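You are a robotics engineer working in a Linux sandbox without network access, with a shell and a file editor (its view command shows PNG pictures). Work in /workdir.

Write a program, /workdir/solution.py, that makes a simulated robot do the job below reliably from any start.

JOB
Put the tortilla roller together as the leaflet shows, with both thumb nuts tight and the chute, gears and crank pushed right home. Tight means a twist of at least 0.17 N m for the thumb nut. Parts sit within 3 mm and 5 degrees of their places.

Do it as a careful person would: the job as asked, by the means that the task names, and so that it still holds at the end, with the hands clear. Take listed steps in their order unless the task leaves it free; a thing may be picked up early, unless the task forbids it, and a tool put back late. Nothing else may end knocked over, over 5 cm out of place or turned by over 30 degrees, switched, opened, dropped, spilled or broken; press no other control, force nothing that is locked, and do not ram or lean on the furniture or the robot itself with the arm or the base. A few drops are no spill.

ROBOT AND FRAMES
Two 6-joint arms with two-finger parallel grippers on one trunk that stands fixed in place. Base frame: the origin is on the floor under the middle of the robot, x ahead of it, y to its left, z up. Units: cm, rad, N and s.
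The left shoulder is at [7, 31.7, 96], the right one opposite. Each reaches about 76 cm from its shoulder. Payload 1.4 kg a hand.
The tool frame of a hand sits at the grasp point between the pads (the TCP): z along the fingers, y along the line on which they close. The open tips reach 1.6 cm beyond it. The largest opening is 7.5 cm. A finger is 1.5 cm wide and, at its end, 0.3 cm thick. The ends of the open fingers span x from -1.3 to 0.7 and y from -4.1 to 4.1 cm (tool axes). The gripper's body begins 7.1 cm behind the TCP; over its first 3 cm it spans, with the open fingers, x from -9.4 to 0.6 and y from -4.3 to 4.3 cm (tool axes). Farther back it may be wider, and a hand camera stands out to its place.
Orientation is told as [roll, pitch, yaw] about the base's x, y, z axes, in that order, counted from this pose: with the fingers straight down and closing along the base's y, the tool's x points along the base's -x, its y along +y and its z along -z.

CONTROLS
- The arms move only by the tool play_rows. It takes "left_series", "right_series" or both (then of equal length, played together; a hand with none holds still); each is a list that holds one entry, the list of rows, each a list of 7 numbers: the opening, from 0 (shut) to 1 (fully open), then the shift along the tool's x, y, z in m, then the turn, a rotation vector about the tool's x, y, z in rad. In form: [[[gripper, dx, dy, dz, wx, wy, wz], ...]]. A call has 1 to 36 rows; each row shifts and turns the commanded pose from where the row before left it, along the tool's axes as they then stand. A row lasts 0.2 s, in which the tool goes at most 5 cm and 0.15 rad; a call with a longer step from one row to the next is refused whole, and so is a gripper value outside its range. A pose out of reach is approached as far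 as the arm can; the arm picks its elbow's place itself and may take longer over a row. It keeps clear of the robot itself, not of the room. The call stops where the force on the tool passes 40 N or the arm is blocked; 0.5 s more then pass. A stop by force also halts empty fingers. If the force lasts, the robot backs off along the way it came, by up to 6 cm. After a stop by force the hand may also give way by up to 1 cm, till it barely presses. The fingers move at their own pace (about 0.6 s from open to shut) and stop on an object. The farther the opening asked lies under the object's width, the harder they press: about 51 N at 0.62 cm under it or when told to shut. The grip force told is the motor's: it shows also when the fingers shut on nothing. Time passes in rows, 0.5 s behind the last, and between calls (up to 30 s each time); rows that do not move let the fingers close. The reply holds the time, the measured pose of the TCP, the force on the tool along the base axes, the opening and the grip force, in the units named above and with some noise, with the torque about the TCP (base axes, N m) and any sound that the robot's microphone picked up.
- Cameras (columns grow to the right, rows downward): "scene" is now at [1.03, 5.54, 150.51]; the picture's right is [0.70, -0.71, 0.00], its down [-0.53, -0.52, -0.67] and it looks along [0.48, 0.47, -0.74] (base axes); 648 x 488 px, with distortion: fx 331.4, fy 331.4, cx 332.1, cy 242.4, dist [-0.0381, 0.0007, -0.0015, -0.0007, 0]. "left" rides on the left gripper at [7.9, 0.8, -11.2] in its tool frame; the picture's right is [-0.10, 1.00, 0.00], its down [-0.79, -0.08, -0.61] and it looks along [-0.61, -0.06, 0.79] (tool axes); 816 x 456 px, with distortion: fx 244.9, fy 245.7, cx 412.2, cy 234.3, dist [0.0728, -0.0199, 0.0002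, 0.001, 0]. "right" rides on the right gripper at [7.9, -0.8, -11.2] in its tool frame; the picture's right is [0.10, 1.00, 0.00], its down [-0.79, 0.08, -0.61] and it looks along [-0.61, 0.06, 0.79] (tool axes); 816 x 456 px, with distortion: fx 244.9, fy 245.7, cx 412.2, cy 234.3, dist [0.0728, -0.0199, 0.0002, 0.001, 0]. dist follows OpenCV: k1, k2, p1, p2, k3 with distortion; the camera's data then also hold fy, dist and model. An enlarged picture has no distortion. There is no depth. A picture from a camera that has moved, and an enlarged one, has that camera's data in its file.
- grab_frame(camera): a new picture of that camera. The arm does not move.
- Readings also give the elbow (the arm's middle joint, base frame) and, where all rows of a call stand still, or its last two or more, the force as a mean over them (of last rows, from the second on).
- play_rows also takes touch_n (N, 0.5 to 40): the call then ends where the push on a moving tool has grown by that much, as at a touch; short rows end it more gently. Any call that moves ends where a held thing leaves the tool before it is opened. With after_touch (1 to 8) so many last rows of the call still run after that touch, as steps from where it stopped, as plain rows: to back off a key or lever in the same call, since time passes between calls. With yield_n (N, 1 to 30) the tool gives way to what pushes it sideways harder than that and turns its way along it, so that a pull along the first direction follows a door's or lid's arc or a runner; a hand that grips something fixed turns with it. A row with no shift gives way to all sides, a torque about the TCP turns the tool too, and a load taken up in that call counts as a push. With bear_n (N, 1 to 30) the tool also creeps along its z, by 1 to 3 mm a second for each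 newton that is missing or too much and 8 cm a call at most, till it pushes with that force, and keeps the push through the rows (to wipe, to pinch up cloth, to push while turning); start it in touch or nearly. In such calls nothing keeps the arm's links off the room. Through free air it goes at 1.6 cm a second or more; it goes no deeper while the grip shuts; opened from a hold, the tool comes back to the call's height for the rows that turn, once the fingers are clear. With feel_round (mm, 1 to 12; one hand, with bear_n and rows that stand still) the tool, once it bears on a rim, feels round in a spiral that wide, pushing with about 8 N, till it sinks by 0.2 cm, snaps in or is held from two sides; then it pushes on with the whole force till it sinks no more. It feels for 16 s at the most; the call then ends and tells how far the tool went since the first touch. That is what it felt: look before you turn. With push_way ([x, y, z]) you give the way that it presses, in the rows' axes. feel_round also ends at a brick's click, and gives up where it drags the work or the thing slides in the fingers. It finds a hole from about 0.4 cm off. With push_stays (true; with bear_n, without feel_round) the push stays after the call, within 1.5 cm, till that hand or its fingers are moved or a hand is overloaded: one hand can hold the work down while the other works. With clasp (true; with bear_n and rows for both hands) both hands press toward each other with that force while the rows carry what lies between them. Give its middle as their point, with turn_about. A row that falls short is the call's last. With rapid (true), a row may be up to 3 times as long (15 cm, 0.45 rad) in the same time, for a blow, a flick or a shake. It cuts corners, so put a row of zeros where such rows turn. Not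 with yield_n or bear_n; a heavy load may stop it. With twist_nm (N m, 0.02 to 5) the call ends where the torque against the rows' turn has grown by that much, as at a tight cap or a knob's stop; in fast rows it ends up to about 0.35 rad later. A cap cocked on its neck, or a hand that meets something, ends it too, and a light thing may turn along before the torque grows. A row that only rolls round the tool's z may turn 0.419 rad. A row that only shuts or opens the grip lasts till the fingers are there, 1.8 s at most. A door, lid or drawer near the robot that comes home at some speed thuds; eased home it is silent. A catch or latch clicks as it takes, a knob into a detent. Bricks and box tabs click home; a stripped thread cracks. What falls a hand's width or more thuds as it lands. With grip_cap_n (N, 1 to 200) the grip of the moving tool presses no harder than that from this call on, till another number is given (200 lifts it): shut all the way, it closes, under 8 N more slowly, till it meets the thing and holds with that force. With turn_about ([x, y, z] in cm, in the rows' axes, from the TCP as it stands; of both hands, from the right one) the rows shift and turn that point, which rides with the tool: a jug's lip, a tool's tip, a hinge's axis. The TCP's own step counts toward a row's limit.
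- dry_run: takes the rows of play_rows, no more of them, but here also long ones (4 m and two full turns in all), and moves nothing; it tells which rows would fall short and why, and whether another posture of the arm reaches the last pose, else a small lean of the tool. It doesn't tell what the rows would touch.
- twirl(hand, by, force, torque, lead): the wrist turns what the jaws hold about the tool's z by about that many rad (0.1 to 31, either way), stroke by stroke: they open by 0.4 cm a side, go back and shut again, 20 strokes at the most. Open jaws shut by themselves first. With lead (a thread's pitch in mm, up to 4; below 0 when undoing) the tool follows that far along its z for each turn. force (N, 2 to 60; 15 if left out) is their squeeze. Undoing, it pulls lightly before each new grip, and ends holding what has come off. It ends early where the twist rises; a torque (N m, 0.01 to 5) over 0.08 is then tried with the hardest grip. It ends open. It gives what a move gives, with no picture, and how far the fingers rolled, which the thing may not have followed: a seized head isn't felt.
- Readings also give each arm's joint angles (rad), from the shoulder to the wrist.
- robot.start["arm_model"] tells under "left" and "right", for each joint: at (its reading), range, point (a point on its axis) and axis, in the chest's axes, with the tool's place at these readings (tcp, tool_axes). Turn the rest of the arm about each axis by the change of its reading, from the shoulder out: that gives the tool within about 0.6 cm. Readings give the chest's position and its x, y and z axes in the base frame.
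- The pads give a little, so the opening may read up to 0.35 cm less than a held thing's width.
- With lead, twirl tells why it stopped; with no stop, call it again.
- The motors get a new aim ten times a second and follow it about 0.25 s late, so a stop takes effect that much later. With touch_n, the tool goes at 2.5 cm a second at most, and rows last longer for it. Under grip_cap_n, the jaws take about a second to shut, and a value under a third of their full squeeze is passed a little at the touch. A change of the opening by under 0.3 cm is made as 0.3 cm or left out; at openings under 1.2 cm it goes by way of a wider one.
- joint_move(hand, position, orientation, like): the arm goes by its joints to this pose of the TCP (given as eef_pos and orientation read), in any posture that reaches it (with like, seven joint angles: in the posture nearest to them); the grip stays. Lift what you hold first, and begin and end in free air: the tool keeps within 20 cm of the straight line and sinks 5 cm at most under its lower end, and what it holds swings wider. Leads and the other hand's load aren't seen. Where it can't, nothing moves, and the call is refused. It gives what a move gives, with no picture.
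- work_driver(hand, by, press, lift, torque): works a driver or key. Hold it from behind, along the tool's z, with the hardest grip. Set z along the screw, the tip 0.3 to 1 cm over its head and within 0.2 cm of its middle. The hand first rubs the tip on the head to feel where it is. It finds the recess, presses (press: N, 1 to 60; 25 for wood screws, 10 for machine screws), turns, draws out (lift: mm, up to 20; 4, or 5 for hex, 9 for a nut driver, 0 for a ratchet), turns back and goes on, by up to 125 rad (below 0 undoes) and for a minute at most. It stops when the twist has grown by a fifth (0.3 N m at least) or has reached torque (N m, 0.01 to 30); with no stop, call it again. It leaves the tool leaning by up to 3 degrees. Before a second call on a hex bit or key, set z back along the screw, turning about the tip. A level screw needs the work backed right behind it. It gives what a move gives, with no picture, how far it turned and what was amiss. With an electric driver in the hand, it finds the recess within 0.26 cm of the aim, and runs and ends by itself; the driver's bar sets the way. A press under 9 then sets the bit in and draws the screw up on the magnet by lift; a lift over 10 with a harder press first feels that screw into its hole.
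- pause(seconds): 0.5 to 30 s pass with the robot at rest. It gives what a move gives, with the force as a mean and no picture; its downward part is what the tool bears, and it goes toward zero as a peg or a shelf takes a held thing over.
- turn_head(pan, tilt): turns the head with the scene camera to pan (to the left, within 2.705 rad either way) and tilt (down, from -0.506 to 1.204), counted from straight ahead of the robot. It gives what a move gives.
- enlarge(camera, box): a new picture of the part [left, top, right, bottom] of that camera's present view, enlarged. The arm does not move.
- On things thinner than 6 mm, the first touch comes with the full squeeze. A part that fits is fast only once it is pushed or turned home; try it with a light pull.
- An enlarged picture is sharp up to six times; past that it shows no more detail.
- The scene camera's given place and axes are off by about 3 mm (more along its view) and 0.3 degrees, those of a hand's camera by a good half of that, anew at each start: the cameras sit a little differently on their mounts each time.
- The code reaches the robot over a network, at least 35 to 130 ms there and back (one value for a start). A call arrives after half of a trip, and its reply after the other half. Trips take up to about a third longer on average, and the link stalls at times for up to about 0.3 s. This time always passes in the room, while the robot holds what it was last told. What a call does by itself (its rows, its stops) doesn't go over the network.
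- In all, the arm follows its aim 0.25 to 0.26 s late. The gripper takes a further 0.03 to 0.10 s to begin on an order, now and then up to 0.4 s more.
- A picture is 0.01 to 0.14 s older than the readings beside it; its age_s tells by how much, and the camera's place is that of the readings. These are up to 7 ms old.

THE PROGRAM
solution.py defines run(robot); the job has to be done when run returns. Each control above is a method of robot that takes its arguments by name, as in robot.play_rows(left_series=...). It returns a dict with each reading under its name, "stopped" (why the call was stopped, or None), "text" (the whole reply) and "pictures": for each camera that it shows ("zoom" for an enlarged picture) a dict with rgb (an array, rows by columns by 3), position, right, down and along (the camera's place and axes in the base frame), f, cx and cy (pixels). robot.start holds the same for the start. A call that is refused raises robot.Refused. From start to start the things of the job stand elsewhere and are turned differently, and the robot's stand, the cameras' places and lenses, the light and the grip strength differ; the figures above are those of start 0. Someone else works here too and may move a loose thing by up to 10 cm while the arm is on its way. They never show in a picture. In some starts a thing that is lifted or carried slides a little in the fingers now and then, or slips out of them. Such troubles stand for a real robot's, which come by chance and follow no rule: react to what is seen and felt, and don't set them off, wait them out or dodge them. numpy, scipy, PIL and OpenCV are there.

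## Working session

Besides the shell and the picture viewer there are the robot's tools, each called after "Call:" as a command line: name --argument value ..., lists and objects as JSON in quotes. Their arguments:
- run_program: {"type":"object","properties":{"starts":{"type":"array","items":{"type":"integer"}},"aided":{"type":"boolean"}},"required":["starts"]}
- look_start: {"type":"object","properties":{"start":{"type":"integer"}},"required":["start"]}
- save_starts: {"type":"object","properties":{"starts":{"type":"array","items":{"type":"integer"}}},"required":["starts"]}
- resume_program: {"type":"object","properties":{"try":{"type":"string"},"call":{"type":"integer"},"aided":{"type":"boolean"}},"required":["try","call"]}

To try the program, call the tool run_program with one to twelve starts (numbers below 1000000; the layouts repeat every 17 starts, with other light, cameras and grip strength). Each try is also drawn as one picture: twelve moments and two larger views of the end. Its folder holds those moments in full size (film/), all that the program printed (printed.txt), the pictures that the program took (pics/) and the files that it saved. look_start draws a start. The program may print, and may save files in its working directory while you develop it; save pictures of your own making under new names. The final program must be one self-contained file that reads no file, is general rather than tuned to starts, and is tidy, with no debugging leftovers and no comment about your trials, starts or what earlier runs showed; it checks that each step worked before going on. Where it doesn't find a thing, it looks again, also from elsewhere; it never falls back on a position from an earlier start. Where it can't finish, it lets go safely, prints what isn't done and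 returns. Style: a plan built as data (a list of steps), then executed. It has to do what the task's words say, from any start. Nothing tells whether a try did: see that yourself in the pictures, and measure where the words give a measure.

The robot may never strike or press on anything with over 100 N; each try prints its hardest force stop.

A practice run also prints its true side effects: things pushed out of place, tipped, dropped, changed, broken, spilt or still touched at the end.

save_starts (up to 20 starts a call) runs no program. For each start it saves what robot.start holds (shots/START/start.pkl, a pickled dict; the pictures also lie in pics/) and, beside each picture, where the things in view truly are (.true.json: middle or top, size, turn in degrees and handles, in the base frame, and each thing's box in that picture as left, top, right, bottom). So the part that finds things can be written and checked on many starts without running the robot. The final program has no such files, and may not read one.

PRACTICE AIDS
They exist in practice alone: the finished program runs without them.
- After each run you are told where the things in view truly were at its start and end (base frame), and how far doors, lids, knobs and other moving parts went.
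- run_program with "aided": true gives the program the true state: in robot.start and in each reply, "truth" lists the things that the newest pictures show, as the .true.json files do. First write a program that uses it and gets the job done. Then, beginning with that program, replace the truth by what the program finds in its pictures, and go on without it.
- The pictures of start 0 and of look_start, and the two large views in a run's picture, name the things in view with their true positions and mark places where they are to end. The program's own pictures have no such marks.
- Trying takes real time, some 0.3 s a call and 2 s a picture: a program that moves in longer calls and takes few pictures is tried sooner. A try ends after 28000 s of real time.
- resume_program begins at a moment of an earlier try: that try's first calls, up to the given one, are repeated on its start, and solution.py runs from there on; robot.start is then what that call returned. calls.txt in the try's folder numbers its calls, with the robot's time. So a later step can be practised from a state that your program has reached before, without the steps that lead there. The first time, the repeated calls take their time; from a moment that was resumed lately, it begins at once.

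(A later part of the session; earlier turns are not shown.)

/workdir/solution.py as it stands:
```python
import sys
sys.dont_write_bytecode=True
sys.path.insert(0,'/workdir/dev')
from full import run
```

Call:
run_program --starts '[0,3,5,6,9,11,12,13]'

```text
start 0: the program ran to its end; ended at 377 s after 203 calls; force stops 0; side effects: none; picture: runs/045_start0/film.png
truly, at the start (base frame, cm): tortilla chute middle [56.9, 28.0, 76.9], turned -2.0 degrees; plain roller middle [34.5, 63.0, 76.0], turned -49.0 degrees; forming roller middle [15.4, 55.9, 76.8], turned -50.0 degrees; bearing bar middle [42.0, 15.5, 75.0], turned 128.0 degrees; bearing bar middle [36.5, 24.8, 75.0], turned -122.0 degrees; roller gear middle [4.3, 59.4, 76.8], turned -58.0 degrees; roller gear middle [10.9, 49.5, 76.8], turned -111.0 degrees; roller crank middle [48.9, 10.8, 75.1], turned -66.0 degrees; dough hopper middle [74.9, 17.6, 77.9], turned -40.0 degrees; thumb nut middle [32.4, 48.1, 74.8], turned 31.0 degrees; thumb nut middle [25.5, 29.7, 74.8], turned -120.0 degrees; drying board middle [15.1, 55.9, 74.7], turned -50.0 degrees
truly, at the end (base frame, cm): tortilla chute middle [42.6, 40.1, 78.1], turned -45.0 degrees; plain roller middle [45.2, 42.0, 83.5], turned 135.0 degrees; forming roller middle [15.4, 55.9, 76.8], turned -50.0 degrees; bearing bar middle [42.0, 15.5, 75.0], turned 128.0 degrees; bearing bar middle [36.5, 24.8, 75.0], turned -122.0 degrees; roller gear middle [4.3, 59.4, 76.8], turned -58.0 degrees; roller gear middle [10.9, 49.5, 76.8], turned -111.0 degrees; roller crank middle [48.9, 10.8, 75.1], turned -66.0 degrees; dough hopper middle [74.9, 17.6, 77.9], turned -40.0 degrees; thumb nut middle [32.4, 48.1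, 74.8], turned 31.0 degrees; thumb nut middle [25.5, 29.7, 74.8], turned -120.0 degrees; drying board middle [15.1, 55.9, 74.7], turned -50.0 degrees
Setback at "set the chute on the base": the left arm was stopped: stopped in row 6 (left hand): the held thing left the tool; the commanded pose is now the measured one.
Setback at "lay the forming roller in the front slots": no forming roller is to be seen.
Setback at "lay the forming roller in the front slots": no forming roller is to be seen.
== end (call 201, t=376, real 512)
undone 14

start 3: the program ran to its end; ended at 861 s after 503 calls; force stops 1, the hardest at 48 N; side effects: none; picture: runs/045_start3/film.png
truly, at the start (base frame, cm): tortilla chute middle [56.3, -21.6, 76.9], turned -89.0 degrees; plain roller middle [52.9, 30.1, 76.8], turned -83.0 degrees; forming roller middle [45.8, 28.7, 76.8], turned -83.0 degrees; bearing bar middle [40.6, 8.6, 75.0], turned -54.0 degrees; bearing bar middle [40.0, -21.2, 75.0], turned -73.0 degrees; roller gear middle [30.3, 35.6, 74.8], turned 23.0 degrees; roller gear middle [39.4, 22.6, 76.8], turned 160.0 degrees; roller crank middle [41.5, -35.9, 75.1], turned -75.0 degrees; dough hopper middle [73.1, -33.2, 77.9], turned 78.0 degrees; thumb nut middle [37.2, 1.0, 74.8], turned -127.0 degrees; thumb nut middle [39.3, -3.6, 74.8], turned 91.0 degrees; drying board middle [45.6, 28.8, 74.7], turned -83.0 degrees
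truly, at the end (base frame, cm): tortilla chute middle [53.5, -1.8, 78.1], turned -90.0 degrees; plain roller middle [56.6, -1.8, 83.5], turned -90.0 degrees; forming roller middle [52.4, -2.3, 83.5], turned -90.0 degrees; bearing bar middle [54.5, 5.8, 85.2], turned -90.0 degrees; bearing bar middle [54.5, -9.9, 85.2], turned -87.0 degrees; roller gear middle [52.4, 7.5, 83.4], turned 90.0 degrees; roller gear middle [56.6, 7.5, 83.4], turned 90.0 degrees; roller crank middle [55.5, -14.1, 84.4], turned -90.0 degrees; dough hopper middle [54.5, -2.2, 87.1], turned 90.0 degrees; thumb nut middle [54.5, 5.8, 87.0], turned -177.0 degrees; thumb nut middle [54.5, -9.8, 87.0], turned -44.0 degrees; drying board middle [45.7, 28.9, 74.7], turned -83.0 degrees
== end (call 501, t=860, real 1148)
undone 0

start 5: the program ran to its end; ended at 258 s after 145 calls; force stops 0; side effects: none; picture: runs/045_start5/film.png
truly, at the start (base frame, cm): tortilla chute middle [55.2, -9.3, 76.9], turned -94.0 degrees; plain roller middle [66.0, 24.9, 76.0], turned -129.0 degrees; forming roller middle [51.2, 35.3, 76.8], turned -90.0 degrees; bearing bar middle [35.1, 3.1, 75.0], turned -5.0 degrees; bearing bar middle [41.8, 15.0, 75.1], turned -89.0 degrees; roller gear middle [43.8, 39.0, 76.8], turned -90.0 degrees; roller gear middle [43.4, 34.8, 76.8], turned 19.0 degrees; roller crank middle [37.7, -11.2, 75.1], turned -60.0 degrees; dough hopper middle [56.7, -30.6, 77.9], turned 86.0 degrees; thumb nut middle [36.9, 28.2, 74.8], turned 66.0 degrees; thumb nut middle [49.5, 20.2, 74.8], turned 58.0 degrees; drying board middle [51.0, 35.5, 74.7], turned -90.0 degrees
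truly, at the end (base frame, cm): tortilla chute middle [53.4, 7.8, 78.1], turned -90.0 degrees; plain roller middle [66.0, 24.9, 76.0], turned -129.0 degrees; forming roller middle [51.2, 35.3, 76.8], turned -90.0 degrees; bearing bar middle [35.1, 3.1, 75.0], turned -5.0 degrees; bearing bar middle [41.7, -4.0, 75.0], turned -120.0 degrees; roller gear middle [43.8, 39.0, 76.8], turned -90.0 degrees; roller gear middle [43.4, 34.8, 76.8], turned 19.0 degrees; roller crank middle [37.7, -11.2, 75.1], turned -60.0 degrees; dough hopper middle [56.7, -30.6, 77.9], turned 86.0 degrees; thumb nut middle [36.9, 28.2, 74.8], turned 66.0 degrees; thumb nut middle [49.5, 20.2, 74.8], turned 58.0 degrees; drying board middle [51.0, 35.5, 74.7], turned -90.0 degrees
Setback at "push the chute home": the chute does not go home.
Setback at "push the chute home": the chute does not go home.
== end (call 143, t=257, real 298)
undone 16

start 6: the program ran to its end; ended at 442 s after 288 calls; force stops 0; side effects: tr nut0 is still touched; picture: runs/045_start6/film.png
truly, at the start (base frame, cm): tortilla chute middle [57.4, -18.9, 76.9], turned 64.0 degrees; plain roller middle [66.6, 30.7, 76.8], turned -87.0 degrees; forming roller middle [59.4, 29.8, 76.8], turned -87.0 degrees; bearing bar middle [36.7, -9.7, 75.0], turned -93.0 degrees; bearing bar middle [38.0, 20.9, 75.0], turned 53.0 degrees; roller gear middle [51.8, 33.1, 76.8], turned -87.0 degrees; roller gear middle [52.2, 26.2, 76.8], turned -87.0 degrees; roller crank middle [38.8, -19.1, 75.1], turned -97.0 degrees; dough hopper middle [41.9, -37.2, 77.9], turned -180.0 degrees; thumb nut middle [37.0, 2.7, 74.8], turned 35.0 degrees; thumb nut middle [36.0, -5.2, 74.8], turned -46.0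 degrees; drying board middle [59.2, 30.0, 74.7], turned -87.0 degrees
truly, at the end (base frame, cm): tortilla chute middle [53.5, 2.8, 78.1], turned -90.0 degrees; plain roller middle [56.6, 3.2, 83.5], turned -90.0 degrees; forming roller middle [52.4, 2.8, 83.5], turned -90.0 degrees; bearing bar middle [54.5, -4.8, 85.2], turned -92.0 degrees; bearing bar middle [54.5, 10.8, 85.2], turned 90.0 degrees; roller gear middle [51.9, 33.1, 76.8], turned -87.0 degrees; roller gear middle [52.2, 26.2, 76.8], turned -87.0 degrees; roller crank middle [38.8, -19.1, 75.1], turned -97.0 degrees; dough hopper middle [41.9, -37.2, 77.9], turned -180.0 degrees; thumb nut middle [37.4, -1.9, 76.6], turned 20.0 degrees; thumb nut middle [35.5, -5.6, 74.8], turned -45.0 degrees; drying board middle [59.2, 30.0, 74.7], turned -87.0 degrees
Setback at "push the chute home": the chute does not go home.
Setback at "start a thumb nut on the left stud": the left arm was stopped: stopped in row 8 (left hand): the held thing left the tool; the commanded pose is now the measured one.
Setback at "start a thumb nut on the left stud": the nut has slipped.
Traceback (most recent call last):
== end (call 288, t=442, real 576)
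undone 11

start 9: the program ran to its end; ended at 676 s after 395 calls; force stops 0; side effects: none; picture: runs/045_start9/film.png
truly, at the start (base frame, cm): tortilla chute middle [62.7, -9.8, 76.9], turned -173.0 degrees; plain roller middle [56.3, 40.9, 76.8], turned -89.0 degrees; forming roller middle [49.6, 34.6, 76.8], turned -88.0 degrees; bearing bar middle [37.8, 2.6, 75.0], turned 57.0 degrees; bearing bar middle [36.1, -23.7, 75.0], turned -48.0 degrees; roller gear middle [34.9, 45.1, 76.0], turned 76.0 degrees; roller gear middle [42.3, 31.1, 76.8], turned -88.0 degrees; roller crank middle [37.2, -14.0, 75.1], turned -74.0 degrees; dough hopper middle [61.6, -28.9, 77.9], turned 106.0 degrees; thumb nut middle [39.0, 19.8, 74.8], turned 134.0 degrees; thumb nut middle [40.7, 12.3, 74.8], turned 152.0 degrees; drying board middle [49.4, 34.8, 74.7], turned -88.0 degrees
truly, at the end (base frame, cm): tortilla chute middle [53.5, 8.0, 78.1], turned -90.0 degrees; plain roller middle [56.6, 8.3, 83.5], turned -90.0 degrees; forming roller middle [52.4, 7.7, 83.5], turned -90.0 degrees; bearing bar middle [54.5, 15.9, 85.2], turned 90.0 degrees; bearing bar middle [54.5, 0.3, 85.2], turned -89.0 degrees; roller gear middle [34.9, 45.1, 76.0], turned 76.0 degrees; roller gear middle [42.3, 31.1, 76.9], turned -88.0 degrees; roller crank middle [37.2, -14.0, 75.1], turned -74.0 degrees; dough hopper middle [61.6, -28.9, 77.9], turned 106.0 degrees; thumb nut middle [54.5, 0.2, 87.4], turned 64.0 degrees; thumb nut middle [54.5, 15.8, 87.0], turned 176.0 degrees; drying board middle [49.4, 34.8, 74.7], turned -88.0 degrees
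Setback at "clear the way for the chute": the nut is not where it was.
Setback at "tighten the right thumb nut": the nut is not made out on its stud.
Setback at "tighten the right thumb nut": the nut is not made out on its stud.
== end (call 393, t=675, real 852)
undone 8

start 11: the program ran to its end; ended at 1456 s after 982 calls; force stops 0; side effects: none; picture: runs/045_start11/film.png
truly, at the start (base frame, cm): tortilla chute middle [60.9, -9.0, 76.9], turned 85.0 degrees; plain roller middle [58.6, 39.5, 76.8], turned -82.0 degrees; forming roller middle [51.5, 38.1, 76.8], turned -82.0 degrees; bearing bar middle [46.8, -7.8, 75.0], turned -100.0 degrees; bearing bar middle [36.7, -2.5, 75.0], turned -33.0 degrees; roller gear middle [44.3, 36.1, 76.8], turned -55.0 degrees; roller gear middle [44.1, 30.1, 76.8], turned 170.0 degrees; roller crank middle [43.5, -23.8, 75.1], turned -62.0 degrees; dough hopper middle [63.1, -27.0, 77.9], turned 62.0 degrees; thumb nut middle [45.2, 22.0, 74.8], turned -28.0 degrees; thumb nut middle [36.6, 18.5, 74.8], turned 60.0 degrees; drying board middle [51.2, 38.3, 74.7], turned -82.0 degrees
truly, at the end (base frame, cm): tortilla chute middle [53.3, 7.9, 78.1], turned -89.0 degrees; plain roller middle [56.6, 8.4, 83.5], turned -90.0 degrees; forming roller middle [52.4, 7.9, 83.5], turned -90.0 degrees; bearing bar middle [54.5, 15.8, 85.2], turned -90.0 degrees; bearing bar middle [54.5, 0.3, 85.2], turned -92.0 degrees; roller gear middle [52.4, 17.5, 83.4], turned -90.0 degrees; roller gear middle [56.7, 17.6, 83.4], turned 90.0 degrees; roller crank middle [55.5, -3.9, 84.4], turned -90.0 degrees; dough hopper middle [54.5, 8.0, 87.1], turned 90.0 degrees; thumb nut middle [54.5,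 15.8, 87.0], turned -21.0 degrees; thumb nut middle [54.5, 0.2, 87.0], turned 24.0 degrees; drying board middle [51.2, 38.2, 74.7], turned -83.0 degrees
Setback at "put the crank on the forming roller": the crank does not go in.
== end (call 980, t=1455, real 2024)
undone 0

start 12: the program ran to its end; ended at 1042 s after 613 calls; force stops 0; side effects: none; picture: runs/045_start12/film.png
truly, at the start (base frame, cm): tortilla chute middle [64.8, -1.2, 76.9], turned 89.0 degrees; plain roller middle [58.9, 48.5, 76.8], turned -90.0 degrees; forming roller middle [51.7, 47.9, 76.8], turned -90.0 degrees; bearing bar middle [55.4, 29.5, 75.0], turned 95.0 degrees; bearing bar middle [47.3, -1.8, 75.0], turned -66.0 degrees; roller gear middle [44.3, 51.6, 76.8], turned -90.0 degrees; roller gear middle [38.9, 27.9, 76.1], turned -15.0 degrees; roller crank middle [41.5, -14.5, 75.1], turned -100.0 degrees; dough hopper middle [60.3, -18.0, 77.9], turned 174.0 degrees; thumb nut middle [40.7, 20.3, 74.8], turned 138.0 degrees; thumb nut middle [38.2, 11.9, 74.8], turned -59.0 degrees; drying board middle [51.5, 48.1, 74.7], turned -90.0 degrees
truly, at the end (base frame, cm): tortilla chute middle [58.4, 17.8, 78.1], turned -90.0 degrees; plain roller middle [61.6, 18.2, 83.5], turned -90.0 degrees; forming roller middle [57.4, 17.9, 83.5], turned -90.0 degrees; bearing bar middle [59.5, 10.2, 85.2], turned 89.0 degrees; bearing bar middle [59.5, 25.8, 85.2], turned -91.0 degrees; roller gear middle [57.3, 27.6, 83.4], turned 90.0 degrees; roller gear middle [61.7, 27.5, 83.4], turned 89.0 degrees; roller crank middle [57.1, 6.3, 80.1], turned -91.0 degrees; dough hopper middle [59.5, 18.1, 87.1], turned -90.0 degrees; thumb nut middle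 [59.5, 25.8, 87.0], turned -54.0 degrees; thumb nut middle [59.5, 10.2, 87.0], turned 110.0 degrees; drying board middle [51.6, 48.1, 74.7], turned -90.0 degrees
Setback at "put a bearing bar on the left wall": the bar is not where it was.
== end (call 611, t=1041, real 1394)
undone 0

start 13: the program ran to its end; ended at 209 s after 117 calls; force stops 0; side effects: none; picture: runs/045_start13/film.png
truly, at the start (base frame, cm): tortilla chute middle [69.0, -22.0, 76.9], turned -105.0 degrees; plain roller middle [70.7, 15.9, 76.0], turned -99.0 degrees; forming roller middle [53.2, 23.5, 76.8], turned -90.0 degrees; bearing bar middle [52.0, -14.7, 75.0], turned -99.0 degrees; bearing bar middle [40.8, 4.0, 75.0], turned 175.0 degrees; roller gear middle [45.7, 27.2, 76.8], turned -90.0 degrees; roller gear middle [37.2, 19.1, 76.0], turned 43.0 degrees; roller crank middle [47.6, -27.6, 75.1], turned -58.0 degrees; dough hopper middle [63.1, -39.6, 77.9], turned -178.0 degrees; thumb nut middle [35.3, -4.7, 74.8], turned 74.0 degrees; thumb nut middle [38.5, -21.3, 74.8], turned 177.0 degrees; drying board middle [52.9, 23.7, 74.7], turned -90.0 degrees
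truly, at the end (base frame, cm): tortilla chute middle [53.5, -1.8, 78.1], turned -90.0 degrees; plain roller middle [73.2, 15.6, 76.0], turned -87.0 degrees; forming roller middle [53.2, 23.5, 76.8], turned -90.0 degrees; bearing bar middle [52.0, -14.7, 75.0], turned -99.0 degrees; bearing bar middle [53.6, -20.0, 75.0], turned 91.0 degrees; roller gear middle [45.7, 27.2, 76.8], turned -90.0 degrees; roller gear middle [37.2, 19.1, 76.0], turned 43.0 degrees; roller crank middle [47.6, -27.6, 75.1], turned -58.0 degrees; dough hopper middle [63.1, -39.6, 77.9], turned -178.0 degrees; thumb nut middle [35.3, -4.7, 74.8], turned 74.0 degrees; thumb nut middle [38.5, -21.3, 74.8], turned 177.0 degrees; drying board middle [52.9, 23.7, 74.7], turned -90.0 degrees
Setback at "lay the plain roller in the rear slots": no hand can take the plain roller.
Setback at "lay the plain roller in the rear slots": no hand can take the plain roller.
== end (call 115, t=207, real 302)
undone 15
```

```bash
cd /workdir; ls; wc -l src/*.py; cat dev/opt.json; cat log.sh; cat mk.sh; ls runs | tail -20
```

```text
dev
fits.sh
log.sh
mk.sh
mock.sh
montage.py
pics
runs
shots
solution.py
src
start0
sub.py
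tile.py
truths.py
    82 src/a_geometry.py
   173 src/b_shape.py
   210 src/c_models.py
   230 src/d_vision.py
   292 src/e_arm.py
   140 src/f_room.py
   224 src/g_plan.py
   342 src/i_hands.py
   255 src/j_find.py
   387 src/k_steps.py
    96 src/z_main.py
  2431 total
{"setbacks":1,"verb":0,"cap":1700}
#!/bin/bash
# log.sh RUN[_startK] [from-regex] [lines]  : the log from a step on
d=$(ls -d /workdir/runs/$(printf %03d ${1%%_*})_*$( [[ $1 == *_* ]] && echo "start${1##*_}") | head -1)
if [ -z "$2" ]; then grep -E '^(==|Setback| gauge| hold| entry| square|Trace)' $d/log.txt; else awk -v r="$2" '$0~r{f=1} f' $d/log.txt | head -${3:-60} | cut -c1-${4:-170}; fi
#!/bin/bash
# make a stub solution.py that runs dev/$1.py
cat > /workdir/solution.py <<F
import sys
sys.dont_write_bytecode=True
sys.path.insert(0,'/workdir/dev')
from $1 import run
F
040_start7
041_start2
042_start0
042_start11
042_start12
042_start13
042_start3
042_start5
042_start6
042_start9
043_start0
044_start3
045_start0
045_start11
045_start12
045_start13
045_start3
045_start5
045_start6
045_start9
```

```bash
cd /workdir; cat src/k_steps.py src/z_main.py
```

```text
# ---------------------------------------------------------------- the ways in: poses to pass, and how to seat the part

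def chute_entries(goal):
    return [Entry([goal @ shift(0, y, z) for y, z in ((-13.9, 1.7), (-13.4, 1.7), (-12.4, 1.7), (-5.4, 1.5), (-5.4, 0))])]


def roller_entries(goal):
    return [Entry([shift(z=z) @ goal for z in (4.35, *np.linspace(2.65, drop, 5))], 1.5 * drop) for drop in np.arange(6) * 0.3]


def bar_entries(goal):
    return [Entry([shift(z=z) @ goal for z in (3.5, 2.5, 1.6, 0)])]


def nut_entries(goal):
    return [Entry([shift(z=z) @ goal for z in (2.5, 1.5, 0.65)])]


def gear_entries(goal):
    return [Entry([goal @ shift(-out) for out in (3.4, 2.3, 1.4, short)], cost) for short, cost in ((0, 0), (0.45, 1.5), (0.85, 2.5), (1.1, 4))]


def crank_entries(goal):
    return [Entry([goal @ M @ shift(out) for out in (3.8, 2.6, 1.7, short)], short + 1 - (goal @ M)[2, 2])
            for short in (0, 0.5, 1.0) for M in spins(X, 4)]


def hopper_entries(goal):
    return [Entry([shift(z=z) @ goal for z in (4.5, 2.4, 1.5, 0)])]


def seat_chute(carry, poses, way):
    if not carry.offer(poses[1], poses[2], carry.room.frame[:3, 0]):
        return False
    for pose in poses[3:]:
        carry.lead(pose, 12)
    carry.measure()
    return carry.short_of(poses[-1], way) < 1 and carry.short_of(poses[-1], -Z) < 0.6


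def seat_roller(carry, poses, way):
    carry.arm.home_in(carry.tool_for(poses[1]), 0.1, pace=0.5)
    for _ in range(2):
        carry.lead(poses[-1])
        carry.measure()
        ends = moved(carry.pose, (WALL_X * X, -WALL_X * X))[:, 2]
        if ends.max() < min(poses[-1][2, 3] + 0.6, TABLE + WALL_TOP + 0.1):
            return True
    return False


def seat_firmly(carry, poses, way):
    """Offers the part to its opening and feeds it on along the way, with a wiggle where it catches."""
    if not carry.offer(poses[1], poses[2]):
        return False
    for wiggle in (0, 0.06, -0.06):
        end = shift(*way * 0.1) @ turn(way, wiggle, poses[-1][:3, 3]) @ poses[-1]
        carry.lead(end, 9)
        carry.measure()
        if carry.short_of(poses[-1], way) < 0.3:
            return True
    return False


def seat_nut(carry, poses, way):
    """Sets the nut on the tip of its stud and gives it a first turn, pressing lightly."""
    arm = carry.arm
    if not carry.offer(poses[1], poses[2]):
        return False
    start = [turn(Z, -0.1 * k, carry.pose[:3, 3]) @ shift(z=-0.03 * min(k, 4)) @ arm.pose for k in range(1, 9)]
    angles = angles_for(arm.side, np.array(start))
    free = (arm.slack(angles) > 0.03) & (clearance(arm, angles, arm.opening, carry.room.obstacles(arm, [carry.part])) > 0.05)
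    if free[0]:
        arm.play(start[:np.cumprod(free).sum()])
    return True


# ---------------------------------------------------------------- the steps

def home_of(room, slot, pose=None):
    """The slot's place, turned as the given pose is about the axis that the part may turn on."""
    home = room.frame @ shift(*slot.place)
    if pose is None:
        return home
    if slot.kind.axle is None and slot.shaft is None:
        return min(home @ slot.kind.alike, key=lambda M: norm(gap(M, pose)[3:]))
    axle = Z if slot.kind is NUT else X
    if (home[:3, :3] @ axle) @ (pose[:3, :3] @ axle) < 0 and slot.kind is GEAR:
        home = home @ turn(Z, np.pi)
    return home @ turn(axle, turn_of(inverse(home) @ pose) @ axle)


def view_from_head(room, part):
    park(room)
    view = register(room, 0.2, part.corners(1.0))
    if view is None:
        raise Trouble('the frame is not made out')
    view.blocked_by = room.sights([part]) + [(FRAME, room.frame)]
    return view


def view_from_hand(room, part):
    outward = unit(part.centre - moved(room.frame, (0, 5, 4)))
    arm = look_from(room, part.centre, lambda ways: -3 * ways @ outward, (22, 27))
    sight(room, arm)
    return close_up(room, arm, part.corners(1.5), [part])


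def fit_in_slot(room, slot, view):
    part, out = room.part_in(slot), room.frame[:3, :3] @ slot.out
    home, spin = home_of(room, slot, part.pose), 0.08 if part.kind is CRANK else 0.03 if slot.shaft else 0.006
    doubt = leeway(home, 0.05 + 0.15 * np.abs(slot.out) + 0.08 * X, (spin, 0.006, 0.006), room.frame)

    def best(poses):
        return best_of(Fit(part.kind.shape, pose, [view], doubt, pivot=pose[:3, 3], most=500) for pose in poses)

    turns = {CRANK: np.arange(-6, 7) * 0.2, GEAR: np.arange(-1, 2) * TOOTH / 3}.get(part.kind, [0])
    believed = shift(*out * ((part.pose - home)[:3, 3] @ out)) @ home
    home = home_of(room, slot, best([believed @ turn(X, angle) for angle in turns]).pose)
    return best([shift(*out * far) @ home for far in np.arange(0, slot.loose + 1, 0.45)])


def gauge(room, slot):
    """How far from home the part in this slot sits, as the scene camera sees it, or else a hand's."""
    part, out = room.part_in(slot), room.frame[:3, :3] @ slot.out
    for view_of in (view_from_head, view_from_hand):
        fit = fit_in_slot(room, slot, view_of(room, part))
        far = float((fit.pose - home_of(room, slot))[:3, 3] @ out)
        if fit.match > 0.45 and far < slot.loose:
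            part.pose = shift(*out * far * (far > 0.3)) @ home_of(room, slot, fit.pose)
            return far
    part.slot, part.pose, part.perched, part.tumbled = None, fit.pose, fit.match > 0.55, True
    raise Trouble(f'the {part.kind.name} is not in its place')


def read_square(room, slot, attempt):
    """Looks closely at the square end of the roller that takes this slot's part. Returns how far it is turned."""
    axle, side = home_of(room, slot.shaft), np.sign(slot.place[0])
    wanted = room.frame[:3, :3] @ unit((side * (0.85, 0.5, 0.7)[attempt % 3], -0.35, (0.45, 0.75, 0.6)[attempt % 3]))
    target = moved(axle, side * 9.8 * X)
    arm = look_from(room, target, lambda ways: -5 * ways @ wanted)
    sight(room, arm)
    view = close_up(room, arm, target + corners((-2, -2, -1), (2, 2, 1)), [room.part_in(slot.shaft)])
    stub = axle if side < 0 else axle @ shift(RIGHT_END - LEFT_END) @ turn(Z, np.pi)
    doubt = leeway(axle, (0.15, 0.06, 0.06), (0.12, 0.004, 0.004), axle)
    fit = best_of(Fit(STUB, stub @ turn(X, k * np.pi / 12), [view], doubt) for k in range(6))
    if fit.match < 0.5:
        raise Trouble('the end of the roller is not made out')
    across = fit.pose[:3, 1] @ axle[:3, :3]
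    return np.arctan2(across[2], across[1])


def read_hole(room, part):
    """Looks at the gear's face and finds how its square hole is turned."""
    for steep in (0.75, 0.55, 0.9):
        arm = look_from(room, part.centre, lambda ways: 5 * np.abs(np.abs(ways @ part.pose[:3, 0]) - steep))
        view = refit(room, arm, part)
        poses, scores = part.pose @ np.array(spins(X, 28)[:7]), []
        for pose in poses:
            outline = Outline(GEAR.shape, pose, view, 4000)
            hole = np.linalg.norm(outline.points[:, 1:], axis=1) < 0.8
            scores.append(outline.support()[hole].sum() / (hole.sum() + 3))
        if max(scores) > max(0.35, 1.15 * sorted(scores)[-2]):
            part.pose = poses[np.argmax(scores)]
            return
    raise Trouble('the hole of the gear is not made out')


def choose_part(room, slot):
    """The loose part of the slot's kind that is easiest to take."""
    def price(part):
        grip = min(pick_costs(room, arm, part, part.pose).min() for arm in room.hands)
        return min(grip, 20) + 0.05 * norm(part.centre - home_of(room, slot)[:3, 3])

    parts = [part for part in room.parts if part.kind is slot.kind and part.slot is None and part.pose is not None]
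    if not parts:
        raise Trouble(f'no {slot.kind.name} is to be seen')
    return min(parts, key=price)


def take(room, planner):
    """Lifts the planner's part and returns the carry; or drags it to where it is easier to take, and returns None."""
    hold = hover(room, planner)
    pinch(room, planner.part, hold)
    if hold.drag is None:
        lift(room.carry)
    else:
        drag(room.carry, hold.drag)
        survey(room)
    return room.carry


CHUTE_WAY = [box((-7.1, -14.5, 0), (7.1, -9.5, 9)), box((-7.1, -23, 2.4), (7.1, -9.5, 9))]
TURNING_PLACES = [[box((x - 8.2, -24.6, 0), (x + 8.2, -9.5, 9))] for x in (0, 2, -2, 4, -4)]


def parts_in(room, solids):
    loose = [part for part in room.parts if len(part.kind.grips) and part.kind is not CHUTE and part.pose is not None]
    return [part for part in loose if Obstacles(solids).distance(moved(part.pose, part.kind.skin), 1.0).min() < 0]


def set_aside(room, solids):
    """Takes the parts that lie in these solids elsewhere."""
    for _ in range(8):
        for part in parts_in(room, solids)[:1]:
            planner = Planner(room, part, keep_free=solids)
            if take(room, planner):
                put_down(room.carry, planner.entry(room.carry, rest_first=True))
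    if parts_in(room, solids):
        raise Trouble('something still lies in the way')


def clear_the_way(room):
    """Makes room for the chute to pass, and to be set down on its way if it has to be turned round."""
    way = placed(CHUTE_WAY, room.frame)
    set_aside(room, way)
    hold = Planner(room, choose_part(room, BASE), chute_entries(home_of(room, BASE))).hold(room.hands)
    if hold is None or hold.cost > 3 * DETOUR:
        set_aside(room, way + min((placed(place, room.frame) for place in TURNING_PLACES), key=lambda place: len(parts_in(room, place))))


def put_in(room, slot):
    """Fetches a part and seats it in the slot, setting it down on the way where it needs another grip."""
    part, way, misses = choose_part(room, slot), -room.frame[:3, :3] @ slot.out, 0
    for _ in range(10):
        if room.carry is None:
            goal = home_of(room, slot) @ turn(X, read_square(room, slot, misses) if slot.shaft else 0)
            if part.kind is GEAR:
                read_hole(room, part)
            planner, misses_here = Planner(room, part, slot.entries(goal)), 0
            if not take(room, planner):
                part = choose_part(room, slot)
                continue
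        carry = room.carry
        entry = planner.entry(carry, rest_first=misses_here == 2)
        if not entry.final:
            put_down(carry, entry)
            continue
        carry.bring(entry.poses[0])
        carry.align(entry.poses[0], 0.25)
        if slot.seat(carry, entry.poses, way):
            carry.let_go()
            part.slot = slot.name
            gauge(room, slot)
            return
        misses, misses_here = misses + 1, misses_here + 1
        for pose in entry.poses[1::-1]:
            carry.arm.glide(carry.tool_for(pose), 0.6)
    raise Trouble(f'the {part.kind.name} does not go in')


def reach_to_push(room, part, tools, opening, way, far):
    """Takes the fingertips just short of the part with the best of these tool poses. Returns the arm and that pose."""
    stages = np.stack([shift(*way * share) @ tools for share in (-2, -0.7, far / 2, far)], 1)
    around = room.obstacles(None, [other for other in room.parts if other is part or other.kind in (PLAIN, FORMING)])
    offers = []
    for arm in room.hands:
        angles, prices = strain(arm, stages)
        gaps = clearance(arm, angles[:, :2], opening, room.obstacles(None)), clearance(arm, angles[:, 2:], opening, around)
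        prices = prices + squeeze(gaps[0].min(1)) + squeeze(gaps[1].min(1)) + 0.5 * np.abs(angles[:, 0, 0])
        offers.append((prices.min(), arm, prices.argmin()))
    price, arm, best = min(offers, key=lambda offer: offer[0])
    if not np.isfinite(price):
        raise Trouble(f'no hand can push the {part.kind.name}')
    arm.asked = opening
    arm.grip(opening)
    go_to(room, arm, stages[best, 0])
    sight(room, arm)
    arm.home_in(stages[best, 1])
    return arm, tools[best]


def push_chute(room, part, way, far):
    """Pushes on the chute's slope with the shut fingertips, which slip on a little once it is home."""
    azimuths = heading(room.frame) + np.arange(60, 121, 15) * DEG
    spot, leans = moved(part.pose, (0, -5.8, 0.85)), np.arange(35, 66, 5) * DEG
    tools = np.concatenate([tools_at(spot, azimuths, leans, [roll * DEG], np.array([FINGER_EDGE, 0.27 * np.sign(roll), FINGER_END]))
                            for roll in range(-90, 91, 30)])
    arm, tool = reach_to_push(room, part, tools, 0, way, far + 1.3)
    arm.glide(shift(*way * 0.5) @ tool, 0.4)
    arm.glide(shift(*way * (far + 1.3) - Z * (0.15 + 0.04 * far)) @ tool, 0.4, touch_n=15)
    arm.glide(shift(z=0.5) @ arm.pose @ shift(z=-3), 0.6)


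def push_hub(room, part, way, far):
    """Pushes a gear or the crank along its shaft with a fingertip on either side of the hole."""
    face = part.pose[:3, 3] - way * (0.8 if part.kind is GEAR else 2.2)
    downs = [rotation(way * tilt * DEG) @ -Z for tilt in range(-70, 71, 5)]
    tools = np.array([rigid(np.array([way, np.cross(z, way), z]).T, face) @ turn(Y, lean * DEG) @ shift(-0.6, 0, -1.45)
                      for z in downs for lean in (15, 25, 35, 45)])
    arm, tool = reach_to_push(room, part, tools, 1.4, way, far)
    arm.bear(way, 8, 12)
    arm.bear(way, 1, 4)
    arm.glide(shift(*-way * 2) @ arm.pose, 0.6)


def push_home(room, slot):
    part, way = room.part_in(slot), -room.frame[:3, :3] @ slot.out
    for _ in range(3):
        far = max((home_of(room, slot) - part.pose)[:3, 3] @ way, 0)
        (push_chute if part.kind is CHUTE else push_hub)(room, part, way, far)
        part.pose = shift(*way * far) @ part.pose
        if gauge(room, slot) < 0.17:
            return
    raise Trouble(f'the {part.kind.name} does not go home')


NUT_OPENING, TIGHT = 3.4, 0.42


def best_stroke(room, nut):
    """The arm and the tool poses for the longest clockwise stroke round the nut's axis."""
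    point, obstacles, offers = moved(nut.pose, (0, 0, 1.15)), room.obstacles(None, [nut]), []
    for arm, lean, roll in itertools.product(room.hands, np.arange(0, 56, 5) * DEG, (0, np.pi)):
        azimuths = np.arctan2(point[1] - 30 * arm.side, point[0] - 6) + np.arange(180, -180, -5) * DEG
        tools = tools_at(point, azimuths, [lean], [roll], np.array([-0.1, 0, 1.1]))
        angles = angles_for(arm.side, tools)
        free = arm.slack(angles) > 0.08
        if free.any():
            free[free] = clearance(arm, angles[free], NUT_OPENING, obstacles) > 0.15
            run_ = max(np.split(np.arange(len(free)), np.flatnonzero(~free)), key=len)[1:]
            offers.append((len(run_) - 6 * lean, arm, tools[run_]))
    worth, arm, tools = max(offers, key=lambda offer: offer[0], default=(0, None, None))
    if worth < 4:
        raise Trouble('no hand can turn the nut')
    return arm, tools


def nut_height(room, arm, slot):
    nut, seat = room.part_in(slot), home_of(room, slot)
    sight(room, arm)
    view = close_up(room, arm, nut.corners(1.0), [nut])
    doubt = leeway(seat, (0.05, 0.05, 0.2), (0.01, 0.01, 0.06))
    fit = best_of(Fit(NUT.shape, nut.pose @ phase, [view], doubt) for phase in phases(NUT))
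    if fit.match < 0.45:
        gauge(room, slot)
        raise Trouble('the nut is not made out on its stud')
    return np.clip(fit.pose[2, 3] - seat[2, 3], 0, 1)


def tighten(room, slot):
    """Runs the nut down stroke by stroke; where it resists, twists it on little by little and measures the torque."""
    nut, seat = room.part_in(slot), home_of(room, slot)
    arm, tools = best_stroke(room, nut)
    first, sweep = shift(z=seat[2, 3] - nut.pose[2, 3]) @ tools[0], (len(tools) - 1) * 5 * DEG
    high, resists, tight, gripped = nut.pose[2, 3] - seat[2, 3], False, False, False

    def tool_at(angle):
        return turn(Z, -angle, seat[:3, 3]) @ shift(z=high) @ first

    def twist():
        return arm.told('wrist_torque')[2] + np.cross((arm.pose - seat)[:3, 3] / 100, arm.force)[2]

    def stroke(start, end, opening, pace, **options):
        angles = start + (end - start) * np.array([0, 0, *eased(int(abs(end - start) / pace) + 3)])
        return arm.play([tool_at(angle) for angle in angles], [opening] * len(angles), rapid=True, **options)

    arm.asked = NUT_OPENING
    go_to(room, arm, shift(z=2.5) @ tool_at(0))
    for count in range(int(12 * 2 * np.pi / sweep)):
        if count % 5 == 0 or not gripped:
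            high = nut_height(room, arm, slot)
        arm.home_in(tool_at(0), 0.3)
        before = arm.pose
        if resists:
            arm.grip(0)
            for _ in range(min(int(sweep / 0.06), 9)):
                arm.play([turn(Z, -0.06, seat[:3, 3]) @ arm.pose])
                if tight := twist() > TIGHT:
                    break
            resists = twist() > TIGHT / 2
        else:
            resists = stroke(0, sweep, 0, 0.16 if high < 0.12 else 0.28, twist_nm=0.7 * TIGHT) or twist() > 0.7 * TIGHT
        gripped = abs(arm.opening - 2.25) < 0.4
        resists, tight = resists and gripped, tight and gripped
        if tight:
            break
        turned = np.clip(wrap(-turn_of(arm.pose @ inverse(before))[2] - sweep / 2) + sweep / 2, 0, sweep)
        high = max(high - 0.1 * turned / (2 * np.pi), 0)
        nut.pose = shift(z=high) @ seat
        stroke(turned, 0, NUT_OPENING, 0.33)
    arm.grip(NUT_OPENING)
    arm.glide(shift(z=2.5) @ arm.pose, 0.6)
    if gauge(room, slot) > 0.25 or not tight:
        raise Trouble('the nut is not tight')


# ---------------------------------------------------------------- the plan
# A slot gives a part's place in the machine's axes, the way out of it, how far out the part may sit once it is
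# let go, the ways in, how to seat the part, and the roller whose square end it goes on.

Slot = collections.namedtuple('Slot', 'name kind place out loose entries seat shaft', defaults=[None])
Step = collections.namedtuple('Step', 'title action slot', defaults=[None])

BASE = Slot('base', CHUTE, (0, -1.1, BASE_TOP), -Y, 6.6, chute_entries, seat_chute)
REAR = Slot('rear', PLAIN, (0, AXLE_Y, AXLE_HEIGHT), Z, 0.4, roller_entries, seat_roller)
FRONT = Slot('front', FORMING, (0, -AXLE_Y, AXLE_HEIGHT), Z, 0.4, roller_entries, seat_roller)
LEFT_WALL = Slot('left wall', BAR, (-STUD_X, 0, 10.2), Z, 0.4, bar_entries, seat_firmly)
RIGHT_WALL = Slot('right wall', BAR, (STUD_X, 0, 10.2), Z, 0.4, bar_entries, seat_firmly)
LEFT_STUD = Slot('left stud', NUT, (-STUD_X, 0, 12.2), Z, 1.1, nut_entries, seat_nut)
RIGHT_STUD = Slot('right stud', NUT, (STUD_X, 0, 12.2), Z, 1.1, nut_entries, seat_nut)
REAR_SQUARE = Slot('rear square', GEAR, (-9.45, AXLE_Y, AXLE_HEIGHT), -X, 1.7, gear_entries, seat_firmly, REAR)
FRONT_SQUARE = Slot('front square', GEAR, (-9.45, -AXLE_Y, AXLE_HEIGHT), -X, 1.7, gear_entries, seat_firmly, FRONT)
RIGHT_SQUARE = Slot('right square', CRANK, (8.62, -AXLE_Y, AXLE_HEIGHT), X, 1.9, crank_entries, seat_firmly, FRONT)
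RODS = Slot('rods', HOPPER, (0, 0, 9.2), Z, 0.3, hopper_entries, seat_firmly)

PLAN = [
    Step('find the frame', locate_frame),
    Step('find the parts', survey),
    Step('learn where the hands truly are', calibrate_arms),
    Step('clear the way for the chute', clear_the_way),
    Step('set the chute on the base', put_in, BASE),
    Step('push the chute home', push_home, BASE),
    Step('lay the plain roller in the rear slots', put_in, REAR),
    Step('lay the forming roller in the front slots', put_in, FRONT),
    Step('put a bearing bar on the left wall', put_in, LEFT_WALL),
    Step('put a bearing bar on the right wall', put_in, RIGHT_WALL),
    Step('start a thumb nut on the left stud', put_in, LEFT_STUD),
    Step('tighten the left thumb nut', tighten, LEFT_STUD),
    Step('start a thumb nut on the right stud', put_in, RIGHT_STUD),
    Step('tighten the right thumb nut', tighten, RIGHT_STUD),
    Step('put a gear on the plain roller', put_in, REAR_SQUARE),
    Step('push the rear gear home', push_home, REAR_SQUARE),
    Step('put a gear on the forming roller', put_in, FRONT_SQUARE),
    Step('push the front gear home', push_home, FRONT_SQUARE),
    Step('put the crank on the forming roller', put_in, RIGHT_SQUARE),
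    Step('push the crank home', push_home, RIGHT_SQUARE),
    Step('set the hopper on the rods', put_in, RODS),
]
MOST_SETBACKS = 4


def free_the_hands(room):
    """Sets down whatever is still held, and parks the arms."""
    carry = room.carry
    if carry is not None and carry.arm.opening > 0.1:
        put_down(carry, Planner(room, carry.part).entry(carry, rest_first=True))
    elif carry is not None:
        carry.let_go()
    park(room)


def is_done(room, step):
    return step.title in room.done and (step.slot is None or room.part_in(step.slot) is not None)


def attempt(room, step, after_setback):
    if after_setback and room.hands:
        free_the_hands(room)
        survey(room)
    if step.slot is None:
        step.action(room)
    else:
        room.done -= {other.title for other in PLAN[PLAN.index(step):] if other.slot is step.slot}
        step.action(room, step.slot)
    room.done.add(step.title)


def work(room, refused):
    setbacks, failed = collections.Counter(), False
    while step := next((step for step in PLAN if not is_done(room, step)), None):
        try:
            attempt(room, step, failed)
            failed = False
        except (Trouble, refused) as trouble:
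            print(f'Setback at "{step.title}": {trouble}.')
            setbacks[step.title] += 1
            failed = True
            if setbacks[step.title] > MOST_SETBACKS:
                return


def run(robot):
    room = Room(Link(robot))
    work(room, robot.Refused)
    try:
        free_the_hands(room)
    except (Trouble, robot.Refused) as trouble:
        print(f'The hands are not clear: {trouble}.')
    undone = [step.title for step in PLAN if not is_done(room, step)]
    print('Not done: ' + '; '.join(undone) + '.' if undone else 'The tortilla roller is put together.')
```

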